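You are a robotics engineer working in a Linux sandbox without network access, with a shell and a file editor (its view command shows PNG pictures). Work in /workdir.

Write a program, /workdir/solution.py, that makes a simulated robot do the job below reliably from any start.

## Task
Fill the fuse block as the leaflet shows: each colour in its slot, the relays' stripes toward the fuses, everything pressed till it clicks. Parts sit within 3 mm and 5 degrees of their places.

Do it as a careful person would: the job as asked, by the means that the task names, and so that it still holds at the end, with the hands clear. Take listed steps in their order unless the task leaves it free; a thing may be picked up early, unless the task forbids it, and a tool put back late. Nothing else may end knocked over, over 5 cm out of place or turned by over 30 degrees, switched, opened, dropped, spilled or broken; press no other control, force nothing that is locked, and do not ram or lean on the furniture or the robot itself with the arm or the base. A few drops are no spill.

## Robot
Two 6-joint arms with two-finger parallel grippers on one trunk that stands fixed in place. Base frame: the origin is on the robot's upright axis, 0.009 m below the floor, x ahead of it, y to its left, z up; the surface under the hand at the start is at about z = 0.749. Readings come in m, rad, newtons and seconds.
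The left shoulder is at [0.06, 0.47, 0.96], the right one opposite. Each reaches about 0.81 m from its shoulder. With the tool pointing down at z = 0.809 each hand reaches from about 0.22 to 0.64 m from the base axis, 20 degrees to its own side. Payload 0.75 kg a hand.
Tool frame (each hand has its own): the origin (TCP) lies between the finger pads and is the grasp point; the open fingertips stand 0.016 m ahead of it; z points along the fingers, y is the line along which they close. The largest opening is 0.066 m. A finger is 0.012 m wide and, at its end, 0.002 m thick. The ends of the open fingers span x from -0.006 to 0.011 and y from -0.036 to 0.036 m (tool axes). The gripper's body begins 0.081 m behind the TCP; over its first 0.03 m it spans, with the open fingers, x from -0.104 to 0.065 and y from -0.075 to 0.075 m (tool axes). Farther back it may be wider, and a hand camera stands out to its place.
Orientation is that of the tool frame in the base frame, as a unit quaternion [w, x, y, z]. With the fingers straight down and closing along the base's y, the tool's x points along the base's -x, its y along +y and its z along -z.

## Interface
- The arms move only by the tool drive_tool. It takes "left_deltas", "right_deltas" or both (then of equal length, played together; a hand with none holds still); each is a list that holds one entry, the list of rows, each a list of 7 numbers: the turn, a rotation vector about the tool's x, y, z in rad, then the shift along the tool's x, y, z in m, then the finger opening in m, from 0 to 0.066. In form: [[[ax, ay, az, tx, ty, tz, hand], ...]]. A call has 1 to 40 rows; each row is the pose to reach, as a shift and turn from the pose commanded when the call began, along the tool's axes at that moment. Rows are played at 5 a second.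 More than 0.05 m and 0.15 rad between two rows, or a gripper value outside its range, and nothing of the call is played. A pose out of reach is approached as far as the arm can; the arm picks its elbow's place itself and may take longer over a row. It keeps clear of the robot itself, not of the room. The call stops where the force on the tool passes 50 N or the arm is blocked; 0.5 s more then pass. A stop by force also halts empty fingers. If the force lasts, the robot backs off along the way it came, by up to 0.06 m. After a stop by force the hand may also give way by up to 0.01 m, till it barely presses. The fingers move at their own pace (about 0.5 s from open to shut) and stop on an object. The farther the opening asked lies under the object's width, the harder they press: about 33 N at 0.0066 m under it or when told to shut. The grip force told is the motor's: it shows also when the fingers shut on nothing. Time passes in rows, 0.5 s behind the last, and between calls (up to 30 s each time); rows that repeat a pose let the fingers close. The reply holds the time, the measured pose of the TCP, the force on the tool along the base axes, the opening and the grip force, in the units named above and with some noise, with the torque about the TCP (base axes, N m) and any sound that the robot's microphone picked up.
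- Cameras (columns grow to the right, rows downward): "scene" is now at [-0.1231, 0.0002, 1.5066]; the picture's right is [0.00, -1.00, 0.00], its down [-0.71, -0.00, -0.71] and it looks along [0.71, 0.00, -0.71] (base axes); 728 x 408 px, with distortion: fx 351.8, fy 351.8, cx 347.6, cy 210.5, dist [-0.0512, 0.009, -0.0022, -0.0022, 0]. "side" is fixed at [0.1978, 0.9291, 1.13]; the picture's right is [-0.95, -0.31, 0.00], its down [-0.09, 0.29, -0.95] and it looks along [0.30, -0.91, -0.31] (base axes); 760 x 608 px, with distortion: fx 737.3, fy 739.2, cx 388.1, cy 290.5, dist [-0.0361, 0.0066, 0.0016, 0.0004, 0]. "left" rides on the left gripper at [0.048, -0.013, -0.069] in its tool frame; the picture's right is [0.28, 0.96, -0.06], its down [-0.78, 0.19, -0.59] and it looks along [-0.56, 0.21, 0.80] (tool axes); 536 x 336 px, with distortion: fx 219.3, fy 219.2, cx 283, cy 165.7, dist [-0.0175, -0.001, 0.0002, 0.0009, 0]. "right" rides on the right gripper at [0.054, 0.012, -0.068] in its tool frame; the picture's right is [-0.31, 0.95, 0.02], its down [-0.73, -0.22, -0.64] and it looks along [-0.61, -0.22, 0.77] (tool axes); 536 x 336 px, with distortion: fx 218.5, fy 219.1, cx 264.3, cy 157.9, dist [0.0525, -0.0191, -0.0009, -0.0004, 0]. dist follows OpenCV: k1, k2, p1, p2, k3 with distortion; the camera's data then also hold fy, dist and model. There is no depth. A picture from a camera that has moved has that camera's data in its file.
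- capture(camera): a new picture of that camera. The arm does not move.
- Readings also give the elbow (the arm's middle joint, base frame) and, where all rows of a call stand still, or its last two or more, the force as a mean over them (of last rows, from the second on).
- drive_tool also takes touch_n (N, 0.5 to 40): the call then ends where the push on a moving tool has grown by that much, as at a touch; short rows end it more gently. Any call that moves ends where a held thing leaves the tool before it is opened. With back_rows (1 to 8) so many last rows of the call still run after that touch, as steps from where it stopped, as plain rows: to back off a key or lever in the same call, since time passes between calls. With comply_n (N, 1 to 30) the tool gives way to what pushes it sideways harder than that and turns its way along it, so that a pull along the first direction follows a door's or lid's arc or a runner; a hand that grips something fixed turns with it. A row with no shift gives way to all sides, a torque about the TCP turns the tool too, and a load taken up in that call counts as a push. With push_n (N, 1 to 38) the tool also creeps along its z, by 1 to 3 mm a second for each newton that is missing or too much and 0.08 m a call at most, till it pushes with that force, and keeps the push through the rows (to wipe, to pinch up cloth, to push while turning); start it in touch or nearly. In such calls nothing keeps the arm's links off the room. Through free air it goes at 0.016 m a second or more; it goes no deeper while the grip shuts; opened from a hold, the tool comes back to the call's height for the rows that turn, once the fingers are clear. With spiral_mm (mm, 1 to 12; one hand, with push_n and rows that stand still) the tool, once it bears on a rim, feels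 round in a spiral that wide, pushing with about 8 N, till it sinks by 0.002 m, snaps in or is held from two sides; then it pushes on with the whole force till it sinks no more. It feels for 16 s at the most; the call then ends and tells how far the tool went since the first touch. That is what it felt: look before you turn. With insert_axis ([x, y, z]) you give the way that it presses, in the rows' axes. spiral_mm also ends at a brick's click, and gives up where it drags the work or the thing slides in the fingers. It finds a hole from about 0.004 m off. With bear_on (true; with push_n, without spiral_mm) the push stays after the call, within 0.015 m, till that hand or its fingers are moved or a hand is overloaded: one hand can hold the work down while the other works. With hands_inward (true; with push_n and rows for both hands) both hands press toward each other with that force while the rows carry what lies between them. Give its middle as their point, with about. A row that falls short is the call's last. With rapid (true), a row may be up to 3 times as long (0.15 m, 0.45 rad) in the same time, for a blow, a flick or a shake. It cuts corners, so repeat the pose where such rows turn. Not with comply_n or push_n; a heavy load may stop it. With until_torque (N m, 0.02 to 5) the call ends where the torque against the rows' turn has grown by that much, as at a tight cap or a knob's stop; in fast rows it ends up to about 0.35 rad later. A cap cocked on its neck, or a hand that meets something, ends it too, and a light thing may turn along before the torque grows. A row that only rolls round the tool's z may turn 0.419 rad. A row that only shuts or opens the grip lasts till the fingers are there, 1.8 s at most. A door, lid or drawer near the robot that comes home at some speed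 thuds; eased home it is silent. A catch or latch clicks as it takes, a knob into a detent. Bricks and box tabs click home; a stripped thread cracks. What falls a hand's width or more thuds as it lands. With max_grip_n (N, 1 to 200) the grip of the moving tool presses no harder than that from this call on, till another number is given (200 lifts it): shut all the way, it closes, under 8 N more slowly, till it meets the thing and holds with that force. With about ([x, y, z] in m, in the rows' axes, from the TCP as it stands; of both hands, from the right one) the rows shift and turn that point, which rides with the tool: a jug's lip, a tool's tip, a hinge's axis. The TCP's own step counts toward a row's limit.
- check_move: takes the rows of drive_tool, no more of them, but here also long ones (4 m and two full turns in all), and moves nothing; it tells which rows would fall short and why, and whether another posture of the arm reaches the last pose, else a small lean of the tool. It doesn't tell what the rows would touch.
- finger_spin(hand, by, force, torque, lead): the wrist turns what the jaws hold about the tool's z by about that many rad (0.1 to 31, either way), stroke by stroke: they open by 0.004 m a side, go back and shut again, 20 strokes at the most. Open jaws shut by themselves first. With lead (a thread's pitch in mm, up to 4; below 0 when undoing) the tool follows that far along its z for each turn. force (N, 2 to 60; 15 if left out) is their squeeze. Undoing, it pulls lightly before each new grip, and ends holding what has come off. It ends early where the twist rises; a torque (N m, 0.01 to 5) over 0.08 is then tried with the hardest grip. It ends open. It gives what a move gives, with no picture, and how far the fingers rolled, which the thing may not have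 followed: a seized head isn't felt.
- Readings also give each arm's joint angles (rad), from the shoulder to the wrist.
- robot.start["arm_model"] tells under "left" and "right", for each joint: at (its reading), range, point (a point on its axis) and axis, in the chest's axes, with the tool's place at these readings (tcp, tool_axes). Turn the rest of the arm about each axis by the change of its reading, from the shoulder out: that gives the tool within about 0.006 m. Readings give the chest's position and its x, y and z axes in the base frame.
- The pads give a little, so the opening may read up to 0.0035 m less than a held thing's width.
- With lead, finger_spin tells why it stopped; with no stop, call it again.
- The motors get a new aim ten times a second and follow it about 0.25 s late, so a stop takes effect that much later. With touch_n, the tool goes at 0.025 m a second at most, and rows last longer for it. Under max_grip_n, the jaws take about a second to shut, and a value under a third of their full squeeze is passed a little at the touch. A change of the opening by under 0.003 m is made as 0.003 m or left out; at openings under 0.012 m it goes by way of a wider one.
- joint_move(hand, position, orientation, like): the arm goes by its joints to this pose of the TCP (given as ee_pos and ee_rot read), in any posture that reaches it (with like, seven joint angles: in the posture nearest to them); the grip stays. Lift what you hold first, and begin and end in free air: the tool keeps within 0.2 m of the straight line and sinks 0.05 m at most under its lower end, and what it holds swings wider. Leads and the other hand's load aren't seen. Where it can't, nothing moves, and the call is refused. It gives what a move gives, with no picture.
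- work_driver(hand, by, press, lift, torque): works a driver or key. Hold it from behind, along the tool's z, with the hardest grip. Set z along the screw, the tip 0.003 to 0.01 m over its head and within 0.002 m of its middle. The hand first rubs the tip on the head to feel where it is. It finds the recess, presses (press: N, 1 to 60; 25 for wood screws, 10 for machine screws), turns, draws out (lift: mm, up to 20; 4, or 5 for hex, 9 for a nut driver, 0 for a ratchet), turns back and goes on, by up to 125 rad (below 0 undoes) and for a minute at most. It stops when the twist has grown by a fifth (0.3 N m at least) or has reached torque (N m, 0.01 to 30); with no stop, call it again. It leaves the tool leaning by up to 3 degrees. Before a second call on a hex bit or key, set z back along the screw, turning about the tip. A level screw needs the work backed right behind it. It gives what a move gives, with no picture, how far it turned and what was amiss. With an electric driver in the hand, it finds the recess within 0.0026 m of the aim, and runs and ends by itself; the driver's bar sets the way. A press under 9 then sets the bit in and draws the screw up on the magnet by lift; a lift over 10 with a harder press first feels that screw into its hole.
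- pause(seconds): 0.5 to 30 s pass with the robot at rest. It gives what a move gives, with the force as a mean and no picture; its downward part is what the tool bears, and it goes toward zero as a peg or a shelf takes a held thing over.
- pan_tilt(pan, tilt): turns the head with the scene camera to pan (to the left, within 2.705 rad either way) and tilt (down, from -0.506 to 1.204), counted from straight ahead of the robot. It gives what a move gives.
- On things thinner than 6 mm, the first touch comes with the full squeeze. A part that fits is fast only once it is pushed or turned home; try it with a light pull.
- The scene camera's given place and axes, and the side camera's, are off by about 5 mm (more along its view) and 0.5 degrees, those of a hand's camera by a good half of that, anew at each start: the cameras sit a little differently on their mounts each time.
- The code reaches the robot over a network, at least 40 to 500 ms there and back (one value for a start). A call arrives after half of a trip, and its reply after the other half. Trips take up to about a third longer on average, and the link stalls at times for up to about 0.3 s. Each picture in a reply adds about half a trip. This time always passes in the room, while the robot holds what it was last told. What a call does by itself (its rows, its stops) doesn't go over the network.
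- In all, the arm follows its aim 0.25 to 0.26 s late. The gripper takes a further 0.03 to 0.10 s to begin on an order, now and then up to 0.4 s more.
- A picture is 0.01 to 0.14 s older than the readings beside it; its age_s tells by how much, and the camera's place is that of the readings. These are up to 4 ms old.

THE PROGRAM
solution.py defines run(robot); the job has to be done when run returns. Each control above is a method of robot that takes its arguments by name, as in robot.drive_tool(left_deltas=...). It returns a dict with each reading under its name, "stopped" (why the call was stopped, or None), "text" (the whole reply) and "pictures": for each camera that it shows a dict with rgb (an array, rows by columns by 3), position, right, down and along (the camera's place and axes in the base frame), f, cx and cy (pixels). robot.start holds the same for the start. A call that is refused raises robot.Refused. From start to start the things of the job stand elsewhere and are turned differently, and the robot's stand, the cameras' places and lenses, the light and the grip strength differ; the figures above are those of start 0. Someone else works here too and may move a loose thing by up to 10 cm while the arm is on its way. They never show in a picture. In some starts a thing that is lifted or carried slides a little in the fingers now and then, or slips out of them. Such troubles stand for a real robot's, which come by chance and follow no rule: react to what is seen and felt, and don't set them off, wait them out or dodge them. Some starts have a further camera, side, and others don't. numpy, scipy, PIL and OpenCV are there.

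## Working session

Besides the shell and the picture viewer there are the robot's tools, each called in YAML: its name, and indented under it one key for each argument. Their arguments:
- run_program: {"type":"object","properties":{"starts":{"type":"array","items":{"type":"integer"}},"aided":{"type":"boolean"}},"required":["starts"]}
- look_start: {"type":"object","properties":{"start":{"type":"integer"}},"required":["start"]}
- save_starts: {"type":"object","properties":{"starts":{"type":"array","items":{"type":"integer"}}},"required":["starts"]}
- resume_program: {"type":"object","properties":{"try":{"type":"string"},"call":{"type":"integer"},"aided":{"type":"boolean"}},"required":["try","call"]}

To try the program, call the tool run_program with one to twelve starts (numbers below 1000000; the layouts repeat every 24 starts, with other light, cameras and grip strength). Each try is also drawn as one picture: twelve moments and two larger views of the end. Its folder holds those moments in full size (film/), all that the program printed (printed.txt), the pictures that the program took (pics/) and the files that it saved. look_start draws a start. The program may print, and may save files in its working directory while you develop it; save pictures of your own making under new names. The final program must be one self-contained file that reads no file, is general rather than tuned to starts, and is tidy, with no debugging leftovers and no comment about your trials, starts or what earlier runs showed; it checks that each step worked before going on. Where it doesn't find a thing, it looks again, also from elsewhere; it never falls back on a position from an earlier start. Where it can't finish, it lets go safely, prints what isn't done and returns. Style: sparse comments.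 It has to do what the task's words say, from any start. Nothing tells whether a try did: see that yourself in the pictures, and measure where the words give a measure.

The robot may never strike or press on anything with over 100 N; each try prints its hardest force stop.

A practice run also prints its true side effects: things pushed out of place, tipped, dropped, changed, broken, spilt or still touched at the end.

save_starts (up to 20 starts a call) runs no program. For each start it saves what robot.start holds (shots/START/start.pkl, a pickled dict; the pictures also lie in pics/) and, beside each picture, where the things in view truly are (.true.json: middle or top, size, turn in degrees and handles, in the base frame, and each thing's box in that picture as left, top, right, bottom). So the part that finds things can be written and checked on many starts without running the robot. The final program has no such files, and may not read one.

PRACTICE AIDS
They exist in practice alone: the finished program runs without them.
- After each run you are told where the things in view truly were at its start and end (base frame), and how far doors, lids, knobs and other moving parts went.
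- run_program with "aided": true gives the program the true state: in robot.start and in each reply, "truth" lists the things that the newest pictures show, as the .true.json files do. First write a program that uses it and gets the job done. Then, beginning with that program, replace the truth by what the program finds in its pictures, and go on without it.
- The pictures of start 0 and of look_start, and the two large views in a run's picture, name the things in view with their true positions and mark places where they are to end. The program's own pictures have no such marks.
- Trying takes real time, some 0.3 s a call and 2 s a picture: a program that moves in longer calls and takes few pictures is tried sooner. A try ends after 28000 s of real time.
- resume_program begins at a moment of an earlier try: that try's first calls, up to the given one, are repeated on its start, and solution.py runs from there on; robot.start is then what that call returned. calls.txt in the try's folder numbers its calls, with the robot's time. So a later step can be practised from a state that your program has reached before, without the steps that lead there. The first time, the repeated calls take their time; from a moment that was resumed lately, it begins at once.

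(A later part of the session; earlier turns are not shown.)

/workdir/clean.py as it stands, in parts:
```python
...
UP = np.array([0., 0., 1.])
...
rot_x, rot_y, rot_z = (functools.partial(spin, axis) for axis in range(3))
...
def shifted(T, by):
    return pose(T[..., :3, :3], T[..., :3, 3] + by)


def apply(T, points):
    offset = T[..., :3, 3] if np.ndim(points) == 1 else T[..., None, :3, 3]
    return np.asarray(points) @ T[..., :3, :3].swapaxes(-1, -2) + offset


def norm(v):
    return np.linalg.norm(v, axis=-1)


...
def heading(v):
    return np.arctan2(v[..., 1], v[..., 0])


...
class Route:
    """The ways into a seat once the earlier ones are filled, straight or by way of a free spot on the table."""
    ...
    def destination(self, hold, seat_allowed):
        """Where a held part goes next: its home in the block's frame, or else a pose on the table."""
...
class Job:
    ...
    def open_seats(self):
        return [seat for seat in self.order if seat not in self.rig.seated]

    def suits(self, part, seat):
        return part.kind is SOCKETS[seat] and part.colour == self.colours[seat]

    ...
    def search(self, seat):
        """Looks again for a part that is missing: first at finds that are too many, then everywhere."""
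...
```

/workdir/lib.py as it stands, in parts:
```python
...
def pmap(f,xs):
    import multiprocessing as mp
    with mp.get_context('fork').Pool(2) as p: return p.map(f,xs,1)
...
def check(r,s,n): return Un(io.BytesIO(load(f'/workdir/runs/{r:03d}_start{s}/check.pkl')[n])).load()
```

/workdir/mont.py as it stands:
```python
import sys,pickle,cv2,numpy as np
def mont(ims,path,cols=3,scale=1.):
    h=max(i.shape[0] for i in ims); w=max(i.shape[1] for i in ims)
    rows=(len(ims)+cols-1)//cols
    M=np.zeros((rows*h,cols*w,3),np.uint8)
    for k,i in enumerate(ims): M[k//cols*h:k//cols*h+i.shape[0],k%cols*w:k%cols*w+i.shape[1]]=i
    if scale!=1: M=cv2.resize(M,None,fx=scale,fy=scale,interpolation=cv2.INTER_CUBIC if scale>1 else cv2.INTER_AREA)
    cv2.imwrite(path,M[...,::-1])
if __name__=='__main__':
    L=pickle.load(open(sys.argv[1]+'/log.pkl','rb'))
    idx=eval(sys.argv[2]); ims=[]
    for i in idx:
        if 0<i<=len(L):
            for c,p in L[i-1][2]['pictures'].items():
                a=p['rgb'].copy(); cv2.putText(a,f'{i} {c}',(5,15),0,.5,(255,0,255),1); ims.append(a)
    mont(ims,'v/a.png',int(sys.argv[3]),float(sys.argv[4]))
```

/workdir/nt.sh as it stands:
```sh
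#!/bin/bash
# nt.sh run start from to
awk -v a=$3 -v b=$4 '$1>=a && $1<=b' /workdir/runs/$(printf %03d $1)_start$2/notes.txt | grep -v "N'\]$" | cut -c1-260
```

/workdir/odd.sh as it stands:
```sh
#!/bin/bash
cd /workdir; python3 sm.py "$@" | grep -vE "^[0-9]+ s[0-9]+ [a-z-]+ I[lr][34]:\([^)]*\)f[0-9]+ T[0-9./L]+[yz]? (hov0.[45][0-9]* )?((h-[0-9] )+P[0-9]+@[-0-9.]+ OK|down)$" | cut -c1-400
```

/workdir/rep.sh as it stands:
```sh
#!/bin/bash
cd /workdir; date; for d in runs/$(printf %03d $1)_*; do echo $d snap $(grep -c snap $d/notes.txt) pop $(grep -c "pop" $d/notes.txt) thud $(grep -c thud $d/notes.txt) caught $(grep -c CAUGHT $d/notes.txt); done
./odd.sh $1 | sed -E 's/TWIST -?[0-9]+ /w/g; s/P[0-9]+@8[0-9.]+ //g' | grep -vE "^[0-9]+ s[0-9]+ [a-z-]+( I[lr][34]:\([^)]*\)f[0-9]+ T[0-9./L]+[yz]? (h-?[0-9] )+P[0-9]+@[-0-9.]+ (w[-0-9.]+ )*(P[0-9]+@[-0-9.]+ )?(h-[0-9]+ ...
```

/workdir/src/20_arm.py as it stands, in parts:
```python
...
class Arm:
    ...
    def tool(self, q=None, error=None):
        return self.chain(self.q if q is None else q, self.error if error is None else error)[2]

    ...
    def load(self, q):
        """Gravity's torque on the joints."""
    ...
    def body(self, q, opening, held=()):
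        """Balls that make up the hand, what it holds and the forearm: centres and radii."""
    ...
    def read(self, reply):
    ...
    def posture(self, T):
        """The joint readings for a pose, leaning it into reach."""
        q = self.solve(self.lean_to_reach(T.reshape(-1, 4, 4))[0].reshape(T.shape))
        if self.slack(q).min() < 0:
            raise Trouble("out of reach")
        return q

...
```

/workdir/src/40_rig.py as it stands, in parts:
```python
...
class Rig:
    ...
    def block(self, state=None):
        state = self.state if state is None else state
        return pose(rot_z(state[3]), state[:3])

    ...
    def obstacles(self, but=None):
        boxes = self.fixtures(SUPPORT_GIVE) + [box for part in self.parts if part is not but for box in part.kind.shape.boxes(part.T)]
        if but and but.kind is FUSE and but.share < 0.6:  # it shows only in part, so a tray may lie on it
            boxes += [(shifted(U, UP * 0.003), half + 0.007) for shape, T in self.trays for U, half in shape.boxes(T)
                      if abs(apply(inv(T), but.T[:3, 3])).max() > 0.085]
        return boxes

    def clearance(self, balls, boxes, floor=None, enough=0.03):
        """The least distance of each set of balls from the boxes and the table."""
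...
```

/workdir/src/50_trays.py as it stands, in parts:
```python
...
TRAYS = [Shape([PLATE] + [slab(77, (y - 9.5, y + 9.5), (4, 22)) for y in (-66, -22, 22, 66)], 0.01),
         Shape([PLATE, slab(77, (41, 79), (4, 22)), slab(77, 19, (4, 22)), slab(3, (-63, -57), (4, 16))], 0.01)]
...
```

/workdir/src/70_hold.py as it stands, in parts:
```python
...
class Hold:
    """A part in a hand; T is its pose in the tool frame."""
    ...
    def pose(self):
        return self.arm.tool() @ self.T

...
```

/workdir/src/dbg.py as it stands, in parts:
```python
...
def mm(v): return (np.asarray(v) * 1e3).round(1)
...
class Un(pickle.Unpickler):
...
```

```bash
cd /workdir && ./rep.sh 45 | cut -c1-420; grep -n "slipped\|missed" runs/045_start498/notes.txt
```

```text
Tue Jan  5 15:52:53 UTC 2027
runs/045_start498 snap 17 pop 0 thud 1 caught 0
runs/045_start57 snap 18 pop 0 thud 0 caught 0
runs/045_start594 snap 18 pop 0 thud 0 caught 0
runs/045_start60 snap 18 pop 0 thud 0 caught 0
runs/045_start61 snap 18 pop 0 thud 0 caught 0
runs/045_start63 snap 18 pop 0 thud 0 caught 0
## runs/045_start498 1363 2193.3 ==== seat 15 fuse blue cpu 423 wall 2860 rss 544
82 s5 whi-can Ir3:(0.75,-0.21,t90,w0.88)f0 T3.1/48/50 TROUBLE the grip missed
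607 s15 blu-fuse Il3:(0.65,0.50,t90,w0.89)f117 T7.1/0/90 # drive_tool ['heard: thud', 'stopped in row 7 (left hand): the held thing left the tool; the commanded pose is now the measured o TROUBLE the part slipped out
625 s15 blu-fuse Il3:blue-fuse(0.63,0.42,t79,w0.89)>Nonef122 stock stock
646 s15 blu-fuse stock
692 s15 blu-fuse stock
741 s15 blu-fuse stock
951 s15 blu-fuse stock
999 s15 blu-fuse Il3:blue-fuse(0.21,0.57,t81,w0.70)>Nonef163 stock # drive_tool ["left hand out of reach, approached as far as the arm can: row 3 (row 3: the arm would meet the robot's body; short  stock
1016 s15 blu-fuse stock
1061 s15 blu-fuse stock
1116 s15 blu-fuse tight way -16.2 stock
1163 s15 blu-fuse stock
1212 s15 blu-fuse stock
1269 s15 blu-fuse stock
1316 s15 blu-fuse stock
1363 s15 blu-fuse stock
## runs/045_start57 791 1634.7 ==== seat 0 relay black cpu 266 wall 2287 rss 442
80 s5 whi-can Ir3:white-can(0.44,-0.49,t90,w0.80)>Nonef0 stock stock
## runs/045_start594 974 1746.8 ==== seat 0 relay black cpu 400 wall 2631 rss 487
131 s4 whi-relay Ir3:white-relay(0.62,-0.30,t90,w0.91)>Nonef11 stock stock
181 s3 bla-relay Ir3:(0.47,-0.12,t90,w0.95)f21 T8.7/52/38 h1 h0 h0 h-0 FAILED h-1 h0 h-0 h0 FAILED h-1 h-2 h-2 w6.2 w6.4 P38@5.3 h-6 TAMP 0.7 f33 TAMPED True [3.1 2.1 0.7] OK
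255 s2 bla-relay Ir3:(0.56,-0.17,t0,w0.99)f34 T5.5/54/54 # drive_tool ['stopped in row 7 (right hand): the held thing left the tool; the commanded pose is now the measured one'] TROUBLE the part slipped out
272 s2 bla-relay Ir5:black-relay(0.56,-0.16,t0,w0.99)>white-relay(0.57,-0.18,t180,w0.33)f38 stock
283 s2 bla-relay Ir5:(0.57,-0.27,t90,w0.63)f43 T13.3/20/110 # drive_tool ['stopped in row 7 (right hand): the held thing left the tool; the commanded pose is now the measured one'] TROUBLE the part slipped out
413 s0 bla-relay Ir3:black-relay(0.56,-0.27,t91,w0.63)>Nonef73 stock
440 s0 bla-relay Il3:(0.27,0.00,t91,w0.90)f81 T0.5/53/38 # drive_tool ['stopped in row 8 (left hand): the held thing left the tool; the commanded pose is now the measured one'] TROUBLE the part slipped out
456 s0 bla-relay Il4:black-relay(0.44,0.15,t30,w0.90)>Nonef86 stock stock
700 s16 ora-fuse # drive_tool ["left hand out of reach, approached as far as the arm can: row 4 (row 4: the arm would meet the robot's body; short  Il3:(0.21,0.30,t90,w0.91)f139 T9.3/50/90z down
## runs/045_start60 850 1448.5 ==== seat 0 relay black cpu 275 wall 2163 rss 511
731 s12 yel-fuse stock
813 s17 red-cap Ir3:(0.37,-0.17,t0,w0.92)f149 T0.8/44/44 b0 h-7 P33@1.9 OK
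## runs/045_start61 906 1574.7 ==== seat 0 relay black cpu 284 wall 2332 rss 482
82 s5 whi-can Ir3:(0.43,-0.17,t90,w0.90)f0 T3.8/30/60 h-4 w-1.5 OK
113 s3 bla-relay Ir3:(0.55,-0.16,t0,w0.94)f7 T9.7/41/41 h-1 h-1 h-2 P33@1.5 h-9 TAMP 0.56 f15 TAMPED False [6.1 6.8 3.8] TAMP 0.45 f16 TROUBLE the relay does not stand in its seat
169 s3 bla-relay Il3:(0.61,0.02,t8,w0.81)f17 T11.8/61/60 h-0 h-3 P27@6.1 w5.4 w5.0 P33@-8.1 SLID TAMP 0.74 f24 TAMPED False [1. 2.1 5.2] OK
219 s4 whi-relay Ir3:(0.55,-0.21,t0,w0.86)f25 T2.5/50/50 h1 h-2 h-2 P27@-5.1 SLID TAMP 0.62 f32 TAMPED False [ 2. -1. 3.] TAMP 0.65 f33 TAMPED True [1.2 1.2 3.4] OK
297 s2 bla-relay Il3:(0.27,0.00,t90,w0.85)f39 T0.7/30/60 h-3 h-3 P27@-6.9 SLID OK
370 s1 whi-relay Il3:(0.27,0.08,t90,w0.73)f56 T0.6/52/38 h-2 h-4 P27@-4.7 SLID TAMP 0.83 f63 TAMPED True [ 0.9 0.9 -0.1] OK
432 s0 bla-relay Il3:(0.27,0.00,t90,w0.85)f69 T0.6/52/38 h-2 h-4 P33@-6.3 SLID TAMP 0.72 f76 TAMPED True [1.9 2. 0.3] OK
555 s8 ora-fuse Il3:(0.59,0.42,t90,w0.82)f96 T2.5/30/60 b0 h-3 h-6 P20@-0.1 OK
## runs/045_start63 821 1564.0 ==== seat 0 relay black cpu 305 wall 2381 rss 456
165 s3 bla-relay Il3:(0.27,0.00,t90,w0.92)f19 T0.5/52/38 held0.48f23 h-1 h-2 P27@5.4 w1.7 OK
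32:99 226.8 TROUBLE the grip missed 
491:625 1078.5 TROUBLE the part slipped out 
```

View /workdir/runs/045_start498/film.png

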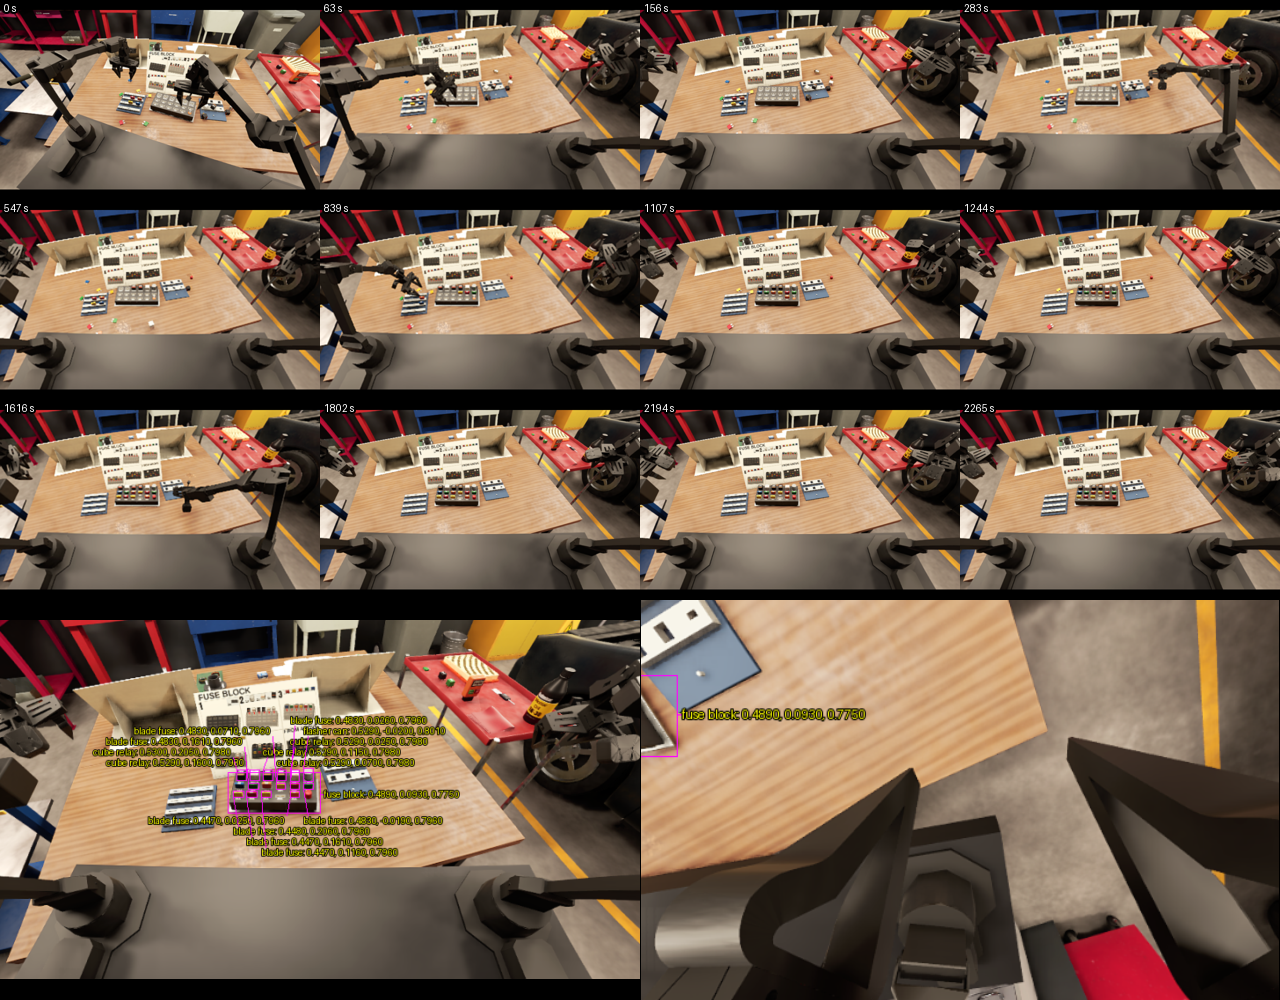

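```bash
cd /workdir && ./nt.sh 45 498 605 700 | cut -c1-230; cat > t73.py <<'EOF'
exec(open('lib.py').read())
job=check(45,498,646); rig=job.rig
print(rig.leaflet, rig.table); p=np.array([.71,.282,.758]); print(mm(apply(inv(rig.leaflet),p)))
L=pose(rot_z(heading(rig.leaflet[:3,0])),np.r_[rig.leaflet[:2,3],rig.table]); print(mm(apply(inv(L),p)))
fs=sorted(glob.glob('runs/045_start498/pics/*.png')); print(len(fs),fs[:3],fs[-3:])
EOF
python3 t73.py; ls runs/045_start498; cat fv.py
```

```text
605 1044.2   release 12.0 [2.5 2.5 2.5 2.5 2.4 2.4 2.4 2.4 2.4]
606 1045.6     withdraw [-0.8 -3.6 -1.4] [1.9, 5.4, -4.9] -0.3
607 1047.0     withdraw [-1.3 -2.9 -0.9] [3.0, 6.2, -3.6] -0.3
607 1047.0 SEATED 16
607 1047.0 ==== seat 15 fuse blue cpu 210 wall 1531 rss 391
607 1047.0  plan 7.1 0 blue-fuse(0.65,0.50,t90,w0.94)
614 1061.6  inspect left 3 blue-fuse(0.65,0.50,t90,w0.94) -> blue-fuse(0.65,0.50,t90,w0.89) [0.4 0.3 1.7] 0.33 219 f117 f118 f119
614 1061.6  take 7.1 tilt 0 90 lean 0  [ 0.  1. -1.] 29.2 42.2
616 1065.8   hover 0.83 [-0.2 -0.3 -0.7] f120
617 1067.5     settle [ 2.  -1.6  4.1]
618 1068.5     settle [-0.6 -0.9 -0.6]
619 1070.4     settle [ 0.3 -0.9  1.5]
620 1071.4     settle [-2.2 -0.6 -5.8]
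621 1072.9   shut -1.1 [ 3.  -1.9  5.4  3.4  7.1  2.4]
623 1075.0   held 0.76 [-0.5 -0.2 -0.1] [-0.   0.1  0. ] f121
624 1077.6    # drive_tool ['heard: thud', 'stopped in row 7 (left hand): the held thing left the tool; the commanded pose is now the measured one']
625 1078.5 TROUBLE the part slipped out 
625 1078.5 ==== seat 15 fuse blue cpu 213 wall 1561 rss 391
625 1078.5  plan 10.0 0 blue-fuse(0.63,0.42,t79,w0.89)
632 1090.2  inspect left 3 blue-fuse(0.63,0.42,t79,w0.89) -> None None None None f122 f123 f124
632 1090.2 stock
646 1106.8 outline 0.63 [  1.4   2.9  -0.3   0.    0.  -36.9]
646 1106.8 tray 6436.17138671875 [0.86 0.6 ] [ 6.7  1.1 -0.1]
646 1106.8 tray 6261.140625 [0.74 0.84] [ 5.5  1.7 -0.1]
646 1106.8 stock yellow-fuse(0.56,0.38,t90,w0.88)
646 1106.8 ==== seat 15 fuse blue cpu 223 wall 1596 rss 468
692 1176.6 outline 0.62 [  1.    3.1  -0.3   0.    0.  -34.6]
692 1176.6 tray 6414.5625 [0.84 0.58] [4.  0.5 0.8]
692 1176.6 tray 6100.796875 [0.62 0.74] [5.4 1.9 1.3]
692 1176.6 stock red-cap(0.69,-0.31,t0,w0.94) yellow-fuse(0.54,0.28,t90,w0.90) yellow-fuse(0.56,0.38,t90,w0.88) red-fuse(0.26,0.37,t90,w0.85)
692 1176.6 ==== seat 15 fuse blue cpu 238 wall 1668 rss 481
[[ 0.2394  0.4855 -0.8408  0.6832]
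 [-0.9709  0.1197 -0.2074  0.1367]
 [-0.      0.866   0.5     0.8748]
 [ 0.      0.      0.      1.    ]] 0.7393694554116966
[-134.7  -70.7 -111.1]
[-134.7   60.8   18.6]
489 ['runs/045_start498/pics/000_left.png', 'runs/045_start498/pics/000_right.png', 'runs/045_start498/pics/000_scene.png'] ['runs/045_start498/pics/989_right.png', 'runs/045_start498/pics/991_right.png', 'runs/045_start498/pics/993_right.png']
calls.txt
check.pkl
film
film.pkl
film.png
notes.txt
pics
printed.txt
solution.py
# fv.py [-s size] [-f] run:idx,idx-idx ...
exec(open('lib.py').read())
def unfilm(v):
    v=copy.copy(v); v.rgb=cv2.imdecode(v.rgb,1); v.paints=v.hidden=cv2.imdecode(v.hidden,0); return v
if __name__=='__main__':
    ims=[]; size=160; full=False; half=.032; bare=False
    for a in sys.argv[1:]:
        if a=='-f': full=True; continue
        if a=='-b': bare=True; continue
        if a[:2]=='-s': size=int(a[2:]); continue
        if a[:2]=='-h': half=float(a[2:]); continue
        r,ix=a.split(':'); r,s=r.split('/'); F=load(f'runs/{int(r):03d}_start{s}/film.pkl')
        for x in ix.split(','):
            x=x.split('-')
            for i in range(int(x[0]),min(len(F),int(x[-1])+1)):
                v,k,T=F[i]; v=unfilm(v)
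                if full:
                    im=v.rgb.copy(); bare or draw(im,k.shape,v,T); cv2.putText(im,f'{s}:{i}',(2,12),0,.45,(255,0,255),1); ims.append(im)
                else: ims.append(crop(v,T[:3,3],[] if bare else [(k.shape,T)],size,half,f'{s}:{i}'))
    mont(ims,'v/a.png',min(len(ims),3 if full else 1600//size))
```

```bash
cd /workdir && cat > t74.py <<'EOF'
import glob,re
n=0;ns=0
for f in sorted(glob.glob('runs/0[2-4]*_start*/notes.txt')):
    L=open(f).read().split('\n'); n+=1; ns+=any('slipped out' in l for l in L)
    for i,l in enumerate(L):
        if 'slipped out' in l:
            tk=[x for x in L[:i] if ' take ' in x]; ins=[x for x in L[:i] if ' inspect ' in x][-1]
            ev=[x for x in L[max(0,i-4):i] if '#' in x]
            nxt=[x for x in L[i:] if ' inspect ' in x][:3]
            print(f[5:-10],len(tk),re.search(r'-> (\S+)',ins)[1],'w',tk[-1].split()[-2],'thud' if any('thud' in e for e in ev) else '-',[re.search(r'row \d+',e)[0] for e in ev if 'row' in e],'|',' ; '.join(' '.join(re.search(r'(\S+) -> (\S+)',x).groups()) for x in nxt[:2]))
print(n,ns)
EOF
python3 t74.py | cut -c1-260
```

```text
020_start7 1 white-can(0.64,-0.26,t90,w0.90) w 30.0 - ['row 4'] | white-can(0.50,0.45,t61,w0.50) white-can(0.50,0.45,t90,w0.42) ; white-can(0.80,0.32,t119,w0.75) white-can(0.80,0.33,t90,w0.37)
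022_start6 6 black-relay(0.36,0.00,t90,w0.89) w 27.6 - ['row 6'] | black-relay(0.36,-0.00,t90,w0.89) black-relay(0.36,-0.00,t91,w0.91) ; black-relay(0.27,0.00,t90,w0.91) black-relay(0.27,-0.00,t90,w0.87)
033_start46 18 blue-fuse(0.55,0.41,t90,w0.89) w 29.2 - ['row 7'] | blue-fuse(0.56,0.41,t87,w0.89) blue-fuse(0.56,0.42,t180,w0.85) ; blue-fuse(0.27,0.00,t90,w0.85) blue-fuse(0.27,-0.00,t90,w0.91)
037_start49 18 orange-fuse(0.73,0.37,t90,w0.90) w 34.3 thud ['row 21'] | orange-fuse(0.35,0.05,t93,w0.90) None ; orange-fuse(0.22,-0.58,t79,w0.57) None
045_start498 19 blue-fuse(0.65,0.50,t90,w0.89) w 29.2 thud ['row 7'] | blue-fuse(0.63,0.42,t79,w0.89) None ; yellow-fuse(0.56,0.38,t90,w0.88) yellow-fuse(0.56,0.38,t90,w0.90)
045_start594 5 black-relay(0.56,-0.17,t0,w0.99) w 27.6 - ['row 7'] | black-relay(0.56,-0.16,t0,w0.99) white-relay(0.57,-0.18,t180,w0.33) ; black-relay(0.57,-0.27,t90,w0.82) black-relay(0.57,-0.27,t90,w0.63)
045_start594 6 black-relay(0.57,-0.27,t90,w0.63) w 27.6 - ['row 7'] | black-relay(0.57,-0.24,t90,w0.68) black-relay(0.57,-0.24,t90,w0.95) ; black-relay(0.27,0.00,t0,w0.95) black-relay(0.27,0.00,t0,w0.99)
045_start594 12 black-relay(0.27,0.00,t91,w0.90) w 27.6 - ['row 8'] | black-relay(0.44,0.15,t30,w0.90) None ; black-relay(0.33,0.17,t90,w0.77) black-relay(0.33,0.17,t90,w0.90)
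68 6
```

```bash
cd /workdir && cat > t75.py <<'EOF'
import glob,re,numpy as np
np.set_printoptions(precision=1,suppress=True,linewidth=170)
vec=lambda l: np.array(re.search(r'\[([^]]*)\]',l)[1].split(),float)
R=[]
for f in sorted(glob.glob('runs/0[34]*_start*/notes.txt')):
    L=open(f).read().split('\n')
    for i,l in enumerate(L):
        if '  shut ' in l:
            j=max(k for k in range(i) if ' take ' in L[k]); tk=L[j].split(); ins=[x for x in L[:i] if ' inspect ' in x][-1]
            st=[vec(x) for x in L[j:i] if 'settle' in x]
            R.append((f[5:-10],float(tk[-2]),re.search(r'-> (\S+)',ins)[1],st,vec(l),any('TROUBLE' in x for x in L[i:i+6])))
print(len(R)); w=np.array([r[1] for r in R]); print(dict(zip(*np.unique(w.round(),return_counts=True))))
last=np.array([r[3][-1] for r in R]); print(np.percentile(last[:,2],[0,1,5,25,50,75,95,99,100]),np.percentile(np.hypot(*last[:,:2].T),[50,90,99,100]))
for r in R:
    if np.linalg.norm(r[3][-1])>2.6 or r[5]: print(r[0],r[1],r[2],*r[3],r[5])
EOF
python3 t75.py | cut -c1-260
```

```text
968
{np.float64(9.0): np.int64(114), np.float64(22.0): np.int64(34), np.float64(28.0): np.int64(284), np.float64(29.0): np.int64(380), np.float64(30.0): np.int64(54), np.float64(32.0): np.int64(1), np.float64(34.0): np.int64(32), np.float64(37.0): np.int64(57), np
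[-10.1  -3.8  -2.5  -1.6  -0.5   0.3   1.1   1.7   3.7] [0.9 1.6 2.8 6.5]
030_start33 29.2 green-fuse(0.67,0.34,t90,w0.91) [-1.8  0.5 -1.9] [-0.6 -0.2 -1.8] [-1.4  0.7 -2.9] [-1.8  0.7 -1.8] False
030_start33 29.2 yellow-fuse(0.55,0.38,t90,w0.87) [0.3 0.3 1.2] [-1.2  1.5 -0.8] [-1.  -0.3 -2.7] False
030_start33 29.2 red-fuse(0.44,0.12,t90,w0.90) [ 0.5 -1.6 -0.8] [1.9 0.1 0.6] [-0.7  0.7  0.4] [-1.8  0.4 -3.7] [-1.6 -0.  -2.6] False
030_start33 34.3 orange-fuse(0.57,0.10,t90,w0.92) [ 0.8 -2.2  4.6] [-1.   1.3 -1. ] [ 0.5  0.3 -2.6] [-0.4  0.4 -5.7] [-0.4  0.4 -3.8] True
030_start36 27.6 white-relay(0.27,0.00,t91,w0.90) [-0.9  0.6  1. ] [-2.1  1.5 -1.2] [ 0.5 -1.6  2.2] False
030_start36 29.2 green-fuse(0.33,0.06,t90,w0.90) [0.7 1.  3.3] [-0.5 -0.  -0.2] [-0.9 -0.8 -2.2] [-1.7 -1.3 -1.5] False
030_start36 29.2 blue-fuse(0.27,-0.00,t90,w0.90) [-1.1 -0.2  0.1] [-2.7  1.3 -3. ] [-1.6  0.1 -2.2] False
030_start36 29.2 red-fuse(0.43,0.19,t90,w0.86) [-0.7 -0.3 -0.1] [-2.5  1.6 -9. ] [-2.1  1.2 -6.4] False
030_start37 29.2 green-fuse(0.45,0.25,t48,w0.82) [ 0.7 -1.2  0.5] [ 0.6 -0.8  0.4] [-1.2  2.1 -1.1] [ 2.5 -0.8  2. ] False
030_start37 29.2 green-fuse(0.27,0.00,t90,w0.92) [-1.6  0.  -0.3] [-1.   0.5 -1.5] [-1.8 -0.5 -3.2] [-2.  -0.1 -2.2] False
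030_start37 29.2 orange-fuse(0.58,0.41,t90,w0.90) [ 0.5 -0.7 -0.7] [-0.6 -0.3 -3.7] [-0.5 -0.3 -2.7] False
030_start37 29.2 red-fuse(0.43,0.00,t90,w0.95) [-0.9 -0.1 -0.5] [-2.2  0.7 -2.4] [-1.9  0.3 -1.8] False
030_start38 29.2 green-fuse(0.31,0.07,t90,w0.94) [-1.3 -0.1  0.3] [-0.3  0.9  1.7] [-1.8 -1.1 -2.5] [-1.8 -0.7 -1.9] False
030_start38 29.2 yellow-fuse(0.27,-0.00,t90,w0.89) [-0.2 -0.8  1. ] [-1.3 -1.8 -3. ] [-1.2 -1.7 -2.4] False
030_start38 34.3 blue-fuse(0.71,0.22,t90,w0.87) [-0.   1.  -1.2] [-0.3  1.  -1.1] [1.8 0.2 2.6] False
030_start39 30.0 white-can(0.61,-0.18,t90,w0.97) [ 0.1 -0.   0.8] [-1.2 -0.4 -2.6] [-2.  -0.3 -1.8] False
030_start39 8.9 red-fuse(0.50,0.36,t0,w0.91) [-0.5  2.   1.6] [2.3 0.5 0.2] [ 0.  -0.1  1.1] [ 2.5 -0.3  1.8] [-2.  -0.4 -1.9] False
030_start39 29.2 yellow-fuse(0.35,0.43,t90,w0.87) [0.7 0.1 0.2] [-2.9 -0.2 -1.3] [ 1.5 -0.4 -2.2] False
030_start41 27.6 white-relay(0.47,0.34,t1,w0.98) [-0.1  0.4  2. ] [1.5 0.1 1.5] [-1.4  0.8 -2.1] False
030_start41 29.2 red-fuse(0.28,0.26,t90,w0.92) [-1.4 -0.4  1. ] [-1.4 -0.2  0.2] [ 0.  -0.  -0.5] [ 0.3  0.1 -3.7] [ 0.3  0.  -2.6] False
033_start26 29.2 green-fuse(0.59,0.26,t101,w0.88) [-0.1 -1.2  1.1] [-2.3 -0.4 -3.1] [-2.5 -0.5 -2.1] False
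033_start26 8.9 red-fuse(0.56,0.16,t1,w0.92) [ 0.1 -1.   1.9] [ 1.8 -1.8  6.1] [-2.   0.6 -2.8] False
033_start26 29.2 blue-fuse(0.27,-0.00,t90,w0.89) [-0.3  0.4  0.5] [-1.5 -0.7 -3.4] [-1.5 -0.6 -2.3] False
033_start44 34.3 orange-fuse(0.44,0.16,t90,w0.88) [ 0.1 -0.9  0.8] [-2.   1.  -0.3] [ 0.5 -1.2 -1.5] True
033_start45 27.6 black-relay(0.27,0.00,t90,w0.95) [-1.2  2.6 -2.5] [-0.  -0.3 -0.7] [ 1.3  0.7 -0. ] [ 0.2 -1.   3.3] False
033_start45 29.2 yellow-fuse(0.50,0.52,t90,w0.92) [ 0.1 -1.7 -0.4] [ 1.8  0.5 -0.2] [ 0.2 -0.3 -0.6] [-2.  -1.1 -3.4] [-1.8 -1.2 -2.3] False
033_start46 29.2 green-fuse(0.27,0.00,t90,w0.91) [-1.1  0.8 -0.9] [0.3 1.5 1.8] [-1.7 -0.4  0.1] [-1.1 -0.9 -3.5] [-1.2 -0.6 -2.4] False
033_start46 29.2 blue-fuse(0.55,0.41,t90,w0.89) [1.5 0.1 1. ] [ 0.9 -0.1 -0.2] [ -2.1   0.3 -10.1] [-2.1  0.4 -7.2] True
033_start46 29.2 blue-fuse(0.31,-0.07,t90,w0.94) [ 1.2  1.8 -0.1] [ 1.1 -0.7  1.5] [ 0.1  0.4 -1. ] [-2.1  0.6 -2.2] [-2.3  0.7 -1.4] False
033_start47 27.6 white-relay(0.55,-0.25,t0,w1.00) [1.9 1.3 3.8] [-0.7  1.2 -0.3] [-1.4  0.7 -0.2] [0.3 1.1 1.9] [-1.7 -0.  -2.8] False
033_start47 36.9 black-relay(0.66,-0.29,t94,w0.87) [2.3 0.8 1.4] [-0.5 -0.   0.6] [2.4 1.4 4.4] [-2.7  0.1 -3.5] False
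033_start47 29.2 red-fuse(0.27,0.00,t90,w0.91) [ 1.8 -0.2 -0. ] [1.1 0.9 0.4] [-0.3  1.2 -0.1] [-1.3 -0.1 -3.2] [-1.5  0.1 -2.2] False
033_start58 29.2 green-fuse(0.39,0.12,t113,w0.85) [-0.2 -0.9 -0.2] [-0.8 -1.2 -3.2] [-1.  -1.2 -2.3] False
033_start58 42.7 yellow-fuse(0.61,0.04,t90,w0.92) [ 0.9 -0.1  2.9] [-1.6  1.2 -4.2] [ 0.  -0.7  0.6] [-2.1  1.3 -3.9] [-2.1 -1.9 -2.3] False
033_start58 29.2 yellow-fuse(0.40,0.33,t90,w0.89) [-0.4  0.6 -0.9] [-0.3  0.6 -3. ] [-0.5  0.6 -2. ] True
033_start58 29.2 blue-fuse(0.45,0.11,t1,w0.79) [-0.7 -0.2 -0.1] [-0.6 -2.4 -4.8] [0.8 1.5 3.7] False
034_start45 29.2 red-fuse(0.49,0.24,t90,w0.48) [-0.4 -1.5 -1.2] [-1.4 -0.1 -0.7] [ 1.3 -0.3 -1.8] [ -5.6   3.2 -14.8] [ -5.7   3.2 -10. ] True
035_start45 29.2 red-fuse(0.49,0.24,t90,w0.50) [-0.8 -0.6 -1. ] [ -4.9   1.6 -14.9] [ -5.4   2.1 -10.1] True
037_start49 27.6 black-relay(0.51,-0.39,t90,w0.93) [-0.7  0.9  1.1] [ 1.7 -0.   1.9] [-2.2 -0.7 -2.9] False
037_start49 34.3 orange-fuse(0.73,0.37,t90,w0.90) [0.9 0.1 0.2] [ 0.1  0.  -2. ] [-1.5  0.8 -2.8] True
037_start49 29.2 red-fuse(0.27,-0.00,t90,w0.90) [-0.7 -0.1  0.5] [-2.1  1.8 -2.5] [-1.8  1.5 -1.9] False
037_start54 27.6 black-relay(0.42,-0.30,t89,w0.90) [-0.1  1.2  0.7] [0.2 0.8 0. ] True
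037_start54 27.6 black-relay(0.42,-0.30,t90,w0.88) [ 0.3 -1.2 -0. ] [ 0.6 -0.1  0.3] [-4.2 -0.8 -3.8] [-0.4 -1.3 -2.5] False
037_start54 29.2 yellow-fuse(0.70,0.29,t90,w0.93) [ 1.6 -0.6  2.4] [ 0.1 -0.5 -0.1] [-1.2 -0.2 -3.9] [-1.8 -0.8 -2.5] False
037_start56 29.2 red-fuse(0.65,0.39,t90,w0.83) [ 0.2 -0.9  0.5] [ 1.  -1.   2.1] [-1.9 -0.6 -3.8] False
037_start56 29.2 green-fuse(0.27,-0.02,t90,w0.93) [-0.7 -1.1  0. ] [ 0.1 -0.1 -0.6] [-1.  -1.  -3.3] [-0.9 -1.  -2.3] False
037_start56 29.2 green-fuse(0.35,0.01,t90,w0.89) [-0.7 -0.5 -0.4] [-0.9  1.7 -3.9] [-0.8  1.4 -2.6] False
037_start56 29.2 yellow-fuse(0.43,0.04,t90,w0.88) [ 0.5 -1.7  1.8] [ 0.2 -0.9 -0.1] [-0.8 -1.9  1.1] [-2.4  0.3 -3.5] False
037_start59 27.6 black-relay(0.46,-0.16,t90,w0.98) [0.6 1.1 0.4] [ 1.7 -0.5  3.2] [ 0.7  1.1 -2.3] [-0.3 -1.7  3.6] [-0.9  1.2 -2.6] False
037_start59 29.2 blue-fuse(0.36,0.00,t90,w0.90) [-0.6  0.7  0.6] [-0.9 -0.3 -3.4] [-1.6 -0.4 -2.6] False
037_start59 29.2 blue-fuse(0.27,0.00,t90,w0.88) [-0.4  0.2  1. ] [-0.9  0.4 -3.5] [-1.3  0.2 -2.5] False
037_start59 29.2 blue-fuse(0.36,0.00,t90,w0.90) [-0.4 -0.5  1.2] [-2.1 -1.2 -3.7] [-2.4 -1.3 -2.5] False
037_start59 29.2 blue-fuse(0.36,0.00,t90,w0.91) [-0.8  1.1  1.3] [-0.6  0.3 -0.2] [-2.1 -0.1 -3.5] [-3.  -0.4 -2.2] False
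037_start59 29.2 blue-fuse(0.27,-0.00,t90,w0.88) [-0.4  0.4  1.7] [-1.2 -0.3 -3.6] [-2.1 -0.3 -2.2] False
037_start59 29.2 blue-fuse(0.36,-0.00,t90,w0.90) [-0.2  1.1  1.2] [-2.  -0.3 -3.7] [-2.4 -0.5 -2.5] False
037_start59 29.2 blue-fuse(0.27,-0.00,t90,w0.89) [-0.5  0.3  1.8] [-1.3 -0.2 -2.8] [-2.4  0.1 -2. ] False
037_start59 29.2 red-fuse(0.27,-0.00,t90,w0.89) [-0.8  0.7  0.3] [-1.3  1.3 -3. ] [-1.4  1.  -2. ] False
037_start59 29.2 orange-fuse(0.52,0.49,t90,w0.89) [ 0.4  0.4 -0.1] [-0.4  1.  -3.1] [-0.6  1.3 -2.2] False
037_start64 29.2 red-fuse(0.30,0.49,t90,w0.87) [-0.3 -0.5  0.6] [-2.2 -0.1 -2.2] [-2.2 -0.2 -1.7] False
037_start67 27.6 white-relay(0.38,-0.22,t90,w0.87) [-1.   0.   0.5] [-1.9 -1.6 -4. ] [-0.6 -2.  -2.4] False
037_start67 29.2 yellow-fuse(0.27,0.04,t90,w0.89) [-0.1  0.3  0.3] [-1.3  1.7 -2.3] [-1.3  1.7 -1.7] False
039_start48 27.6 white-relay(0.53,-0.13,t90,w0.91) [ 1.  -1.2  2. ] [ 0.5 -1.1 -1.3] [ 0.1 -1.1 -0.7] [ 1.4 -0.6  2.3] [-0.8 -1.5 -3.6] False
039_start48 29.2 green-fuse(0.27,-0.00,t90,w0.90) [-0.5 -0.9  0.6] [-1.  -1.9 -3.2] [-0.9 -1.4 -2.4] False
039_start48 29.2 yellow-fuse(0.71,0.28,t90,w0.90) [0.8 0.  0.9] [-0.6  0.4 -3.9] [-0.7  0.4 -2.8] False
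039_start48 29.2 yellow-fuse(0.36,0.00,t90,w0.94) [-0.1  0.6  0.3] [-0.2  2.3 -3.5] [-0.   1.9 -2.5] False
039_start50 29.2 yellow-fuse(0.27,0.02,t90,w0.86) [-1.1 -1.8 -0.2] [ 0.8  0.6 -1.3] [-0.7 -1.1 -3.7] [-1.  -0.7 -2.4] False
039_start50 29.2 red-fuse(0.27,-0.00,t90,w0.89) [ 1.8 -0.9 -0.3] [ 0.6 -0.9 -1.6] [ 1.1 -1.4 -4. ] [ 0.7 -1.6 -2.7] False
039_start50 29.2 orange-fuse(0.27,-0.00,t90,w0.87) [ 0.9 -1.2 -0.5] [ 0.2  0.  -3.4] [-0.5  0.3  0.2] [-0.9 -1.8 -3.7] [-1.1 -1.4 -2.5] False
039_start52 29.2 orange-fuse(0.64,0.11,t98,w0.85) [ 0.1 -1.2  3.3] [0.3 0.  0.7] [-3.7 -0.1 -3.9] [-2.2 -1.8 -1.3] False
039_start53 29.2 blue-fuse(0.47,0.40,t90,w0.91) [ 0.3  0.  -0.2] [-1.   1.5 -3.4] [-0.6  1.1 -2.5] False
039_start53 29.2 yellow-fuse(0.49,0.30,t52,w0.92) [0.7 0.  0.8] [-1.8  0.9 -4.4] [-1.9  0.9 -2.9] False
039_start55 29.2 yellow-fuse(0.54,0.48,t91,w0.87) [-0.8 -0.   0. ] [-1.7 -0.1 -4.1] [-1.3 -0.3 -2.9] False
040_start35 29.2 blue-fuse(0.27,-0.00,t90,w0.91) [-1.3 -0.7 -0.6] [ 0.1 -0.4 -0.4] [-0.7 -0.9 -3.8] [-0.8 -0.9 -2.6] False
040_start35 29.2 blue-fuse(0.36,-0.00,t90,w0.92) [0.5 0.6 1.8] [-0.2 -0.8 -3.5] [-0.6 -0.4 -2.6] False
040_start35 29.2 blue-fuse(0.27,0.00,t90,w0.90) [0.  0.5 0.6] [-0.8 -0.3 -3.9] [-0.6 -0.2 -2.7] False
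040_start35 29.2 blue-fuse(0.36,-0.00,t90,w0.92) [-0.2  0.7  1.2] [-1.2  0.2 -4.4] [-2.2 -0.1 -3. ] False
040_start35 29.2 blue-fuse(0.27,0.00,t90,w0.90) [-0.9 -0.1  0.4] [-0.9  0.1 -3.8] [-1.5 -0.3 -2.6] False
040_start35 29.2 blue-fuse(0.36,0.00,t90,w0.92) [-0.1  1.1  1.1] [-1.1  0.9 -4.1] [-2.1  0.5 -3. ] False
040_start35 29.2 blue-fuse(0.27,0.00,t90,w0.90) [ 0.5 -0.3  0.9] [-0.5 -0.7 -3.7] [-0.8 -1.  -2.6] False
040_start35 29.2 blue-fuse(0.36,-0.00,t90,w0.92) [0.1 0.3 0.3] [-0.5 -0.4 -4.4] [-0.7 -0.5 -3.1] False
040_start35 29.2 blue-fuse(0.27,0.00,t90,w0.90) [ 0.8 -0.1  1.4] [-0.   0.2 -3.6] [ 0.1  0.2 -2.6] False
040_start57 29.2 green-fuse(0.27,0.03,t90,w0.90) [-2.2 -0.8 -0.3] [-1.   0.5 -0. ] [-1.7 -0.8 -3.5] [-1.6 -0.3 -2.5] False
040_start60 30.0 white-can(0.55,-0.37,t90,w0.89) [ 0.2 -0.4  2.3] [-0.7 -0.4 -2.8] [-0.5 -0.6 -0.6] [0.9 0.9 1.7] [-3.  -1.9 -4.9] False
040_start61 29.2 yellow-fuse(0.33,0.22,t90,w0.88) [-1.2  0.2 -0.4] [-1.4 -0.3 -0.7] [-0.1 -0.1 -0.5] [-2.5 -0.2 -4.1] [-2.  -0.4 -2.8] False
040_start62 27.6 black-relay(0.66,-0.34,t90,w0.93) [-1.2  0.9 -0.8] [-0.6  0.6 -0.2] [-0.7 -1.5 -1. ] [ 2.7 -1.3  3.1] False
040_start62 29.2 yellow-fuse(0.27,-0.00,t90,w0.91) [-1.   0.   0.5] [-1.7 -1.2 -3.2] [-1.8 -1.  -2.1] False
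040_start62 29.2 red-fuse(0.36,0.01,t90,w0.90) [-1.4  0.8 -0.6] [-0.9  1.   0.1] [ 0.2 -0.3 -0.4] [ 0.6 -2.7 -3.6] [ 0.8 -2.6 -2.4] False
040_start62 42.5 green-fuse(0.70,0.35,t90,w0.89) [-2.9 -0.6 -1.8] [ 0.5 -0.5  0.3] [-1.1  0.1 -1.4] [ 2.9 -0.2  2.6] False
040_start62 29.2 green-fuse(0.27,0.00,t90,w0.88) [-1.2 -0.3  0.1] [-0.2  0.9  1.5] [-0.1 -0.2 -4.8] [-0.4 -0.5 -3.3] False
040_start65 29.2 green-fuse(0.51,0.41,t90,w0.91) [-0.6 -0.1  0.7] [-1.3 -0.2 -3.7] [-1.2 -0.2 -2.7] False
040_start68 27.6 white-relay(0.69,-0.28,t90,w0.83) [2.6 0.8 4.9] [-1.  -0.9  1.2] [-1.  -1.2 -2. ] [1.5 1.8 2.3] [-3.2 -0.  -5.7] False
040_start69 8.9 red-fuse(0.54,0.34,t0,w0.85) [ 1.5 -0.8  2.8] [-1.2 -0.3 -1.9] [-0.4  0.  -1.2] [ 1.2 -0.5  2.3] [-1.8 -0.6 -1.9] False
040_start70 30.0 white-can(0.68,-0.37,t90,w0.85) [2.5 1.5 5.8] [-2.9  1.2 -3.4] [-1.3  0.9 -1.8] [ 0.3 -0.6  3.2] [-0.  -0.4 -2.7] False
040_start71 29.2 red-fuse(0.36,0.38,t90,w0.89) [-1.  -1.   0.2] [ 0.1 -0.8  0.3] [-1.3 -0.5 -0.1] True
040_start71 29.2 green-fuse(0.38,0.11,t90,w0.90) [-0.3 -2.1  1.5] [-2.   0.4  0.6] [-2.3  0.9 -0.4] [1.3 0.1 1.9] [ 0.4  1.5 -2.1] False
045_start498 30.0 white-can(0.75,-0.21,t90,w0.88) [-1.3  0.8  0. ] [-0.4  1.2 -0.3] [0.4 2.1 1.8] [-3.3 -1.2 -9.2] [-1.3 -1.  -5.5] True
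045_start498 36.9 black-relay(0.56,-0.27,t90,w0.91) [ 0.5 -0.2 -0.3] [-1.9 -0.7 -4.9] [-1.1 -0.3 -3.3] False
045_start498 29.2 blue-fuse(0.65,0.50,t90,w0.89) [ 2.  -1.6  4.1] [-0.6 -0.9 -0.6] [ 0.3 -0.9  1.5] [-2.2 -0.6 -5.8] True
045_start57 27.6 black-relay(0.64,-0.33,t89,w0.80) [ 0.2 -0.7 -0.1] [ 0.7 -1.1  2.7] [-1.  -1.4 -4. ] False
045_start57 29.2 red-fuse(0.44,0.12,t90,w0.91) [ 0.1 -1.5 -1.1] [ 0.6  0.1 -0.5] [-1.1 -0.9 -3.3] [-1.1 -0.9 -2.3] False
045_start57 29.2 green-fuse(0.27,0.03,t90,w0.91) [-2.  -0.8 -0.6] [ 0.1  0.4 -0.5] [-0.5 -0.3 -3.8] [-0.5 -0.2 -2.7] False
045_start57 29.2 orange-fuse(0.27,0.03,t90,w0.92) [-0.6 -0.9 -1.8] [-1.2 -2.3 -3.2] [-1.2 -2.1 -2.2] False
045_start594 27.6 black-relay(0.56,-0.17,t0,w0.99) [-1.   0.7 -0.7] [1.  1.8 3.1] [-0.5 -0.3 -0.2] [ 0.1 -1.3 -1.2] [ 1.3 -0.9  0.1] True
045_start594 27.6 black-relay(0.57,-0.27,t90,w0.63) [-2.2  0.  -1.7] [1.7 0.7 1.3] [-0.1 -0.1 -0.4] [-2.6  0.1 -1.2] [ 1.3  0.7 -0.2] True
045_start594 27.6 black-relay(0.27,0.00,t91,w0.90) [-0.2 -0.1  0.8] [-0.2 -0.4  0.9] True
045_start60 29.2 blue-fuse(0.27,-0.00,t90,w0.89) [-1.6  0.3  0.4] [-0.3 -1.1  0.7] [-2.   0.8 -3. ] [-1.9  0.3 -2.3] False
045_start60 29.2 red-fuse(0.44,0.18,t90,w0.84) [-0.2  0.6  0.9] [-1.3  4.6 -3.9] [-0.8  4.7 -2.3] False
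045_start61 29.2 green-fuse(0.27,0.00,t90,w0.90) [-0.9  0.2 -0.8] [-1.1 -0.1 -4.1] [-1.2  0.  -2.7] False
045_start61 8.9 red-fuse(0.51,0.31,t0,w0.86) [ 0.2 -0.5  0.5] [ 1.3 -1.7  1.5] [-1.3 -0.3 -2.7] False
045_start63 8.9 red-fuse(0.50,0.36,t0,w0.93) [ 0.9 -2.2  1.2] [-0.  -0.8  0.7] [ 0.5 -1.8  2.1] [-1.7  0.1 -2.1] False
045_start63 29.2 green-fuse(0.42,0.23,t100,w0.88) [-1.2 -1.6  0.2] [ 0.5 -1.2  1.6] [-0.1 -0.  -0.3] [-1.7  2.2 -3.2] [-1.2  2.  -2.2] False
045_start63 29.2 orange-fuse(0.47,0.45,t101,w0.90) [-0.6 -0.7  0.2] [-1.4 -1.6 -2.3] [-1.5 -1.6 -1.6] False
045_start63 29.2 blue-fuse(0.54,0.52,t90,w0.89) [ 1.2 -1.4  1.7] [-1.4 -2.5 -0.5] [-0.6 -1.2 -1. ] [-1.3 -1.5 -3.5] [-1.1 -1.7 -2.5] False
```

```bash
cd /workdir && cat > t76.py <<'EOF'
exec(open('lib.py').read())
def ways(rig,arm,q,mids):
    boxes=rig.obstacles(); held=apply(arm.hold.T, arm.hold.kind.shape.corners); out=[]
    lifts = np.array([(0, 0, 0), (0, -0.12, 0.03), (0, -0.25, 0.1), (0, -0.45, 0.22), (0, -0.75, 0.45), (0, -1.1, 0.7)])
    for a, b in sorted(itertools.product(np.pad(lifts, ((0, 0), (0, 3))), repeat=2), key=lambda ab: -ab[0][1] - ab[1][1]):
      for m in mids:
        w=np.r_[m,[1-m]*5]; knots = np.array([arm.q, arm.q + a, (arm.q+a)*(1-w)+(q+b)*w, q + b, q])
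        path = np.concatenate([np.linspace(u, v, n) for u, v, n in zip(knots, knots[1:], (6, 20,20, 6))])
        balls = arm.body(path, arm.width, held)
        room = rig.clearance(balls, boxes, rig.table + 0.035)
        start, end = (room[i] + 0.15 * norm(balls[0] - balls[0][i]).max(-1) - 0.004 for i in (0, -1))
        out.append(((room - np.minimum(0.025, np.minimum(start, end))).min(), (arm.tool(path)@arm.hold.T)[:,2,3].max()-rig.table))
        if out[-1][0]>=0: return out[-1][1]
    return max(out)[1]
def f(s):
    C=load(f'runs/045_start{s}/check.pkl'); res=[]
    for n in sorted(C)[:30]:
        job=Un(io.BytesIO(C[n])).load(); rig=job.rig
        rig.trays = [(TRAYS[len(s.solids) == 4], T) for s, T in rig.trays]
        if not job.open_seats(): continue
        seat=job.open_seats()[0]; ps=[p for p in rig.parts if job.suits(p,seat)]
        if not ps: continue
        r=Route(rig,seat); p=min(ps,key=lambda p:r.start(p).cost); k=r.start(p); arm=k.arm
        try:
            h=Hold(rig,p,k); arm.hold=h; rig.parts.remove(p); arm.width=k.width
            arm.q=arm.posture(shifted(p.T@k.approach,UP*.045)); home,place=r.destination(h,True)
            T=shifted(rig.block()@home,UP*.048) if home is not None else shifted(place,UP*.03); q=arm.posture(T@inv(h.T))
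            res.append((ways(rig,arm,q,(.5,)),ways(rig,arm,q,(.5,.2,.8))))
        except Trouble: pass
    return res
R=np.concatenate(pmap(f,(498,57,60,63)))
print(len(R)); print(mm(np.percentile(R,[10,50,75,90,97,100],axis=0)).T)
EOF
time python3 t76.py
```

```text
94
[[110.3 170.7 198.7 222.5 239.1 268.1]
 [109.3 168.2 193.4 219.2 231.4 251. ]]
real	2m29.279s
user	4m3.951s
sys	0m2.860s
```

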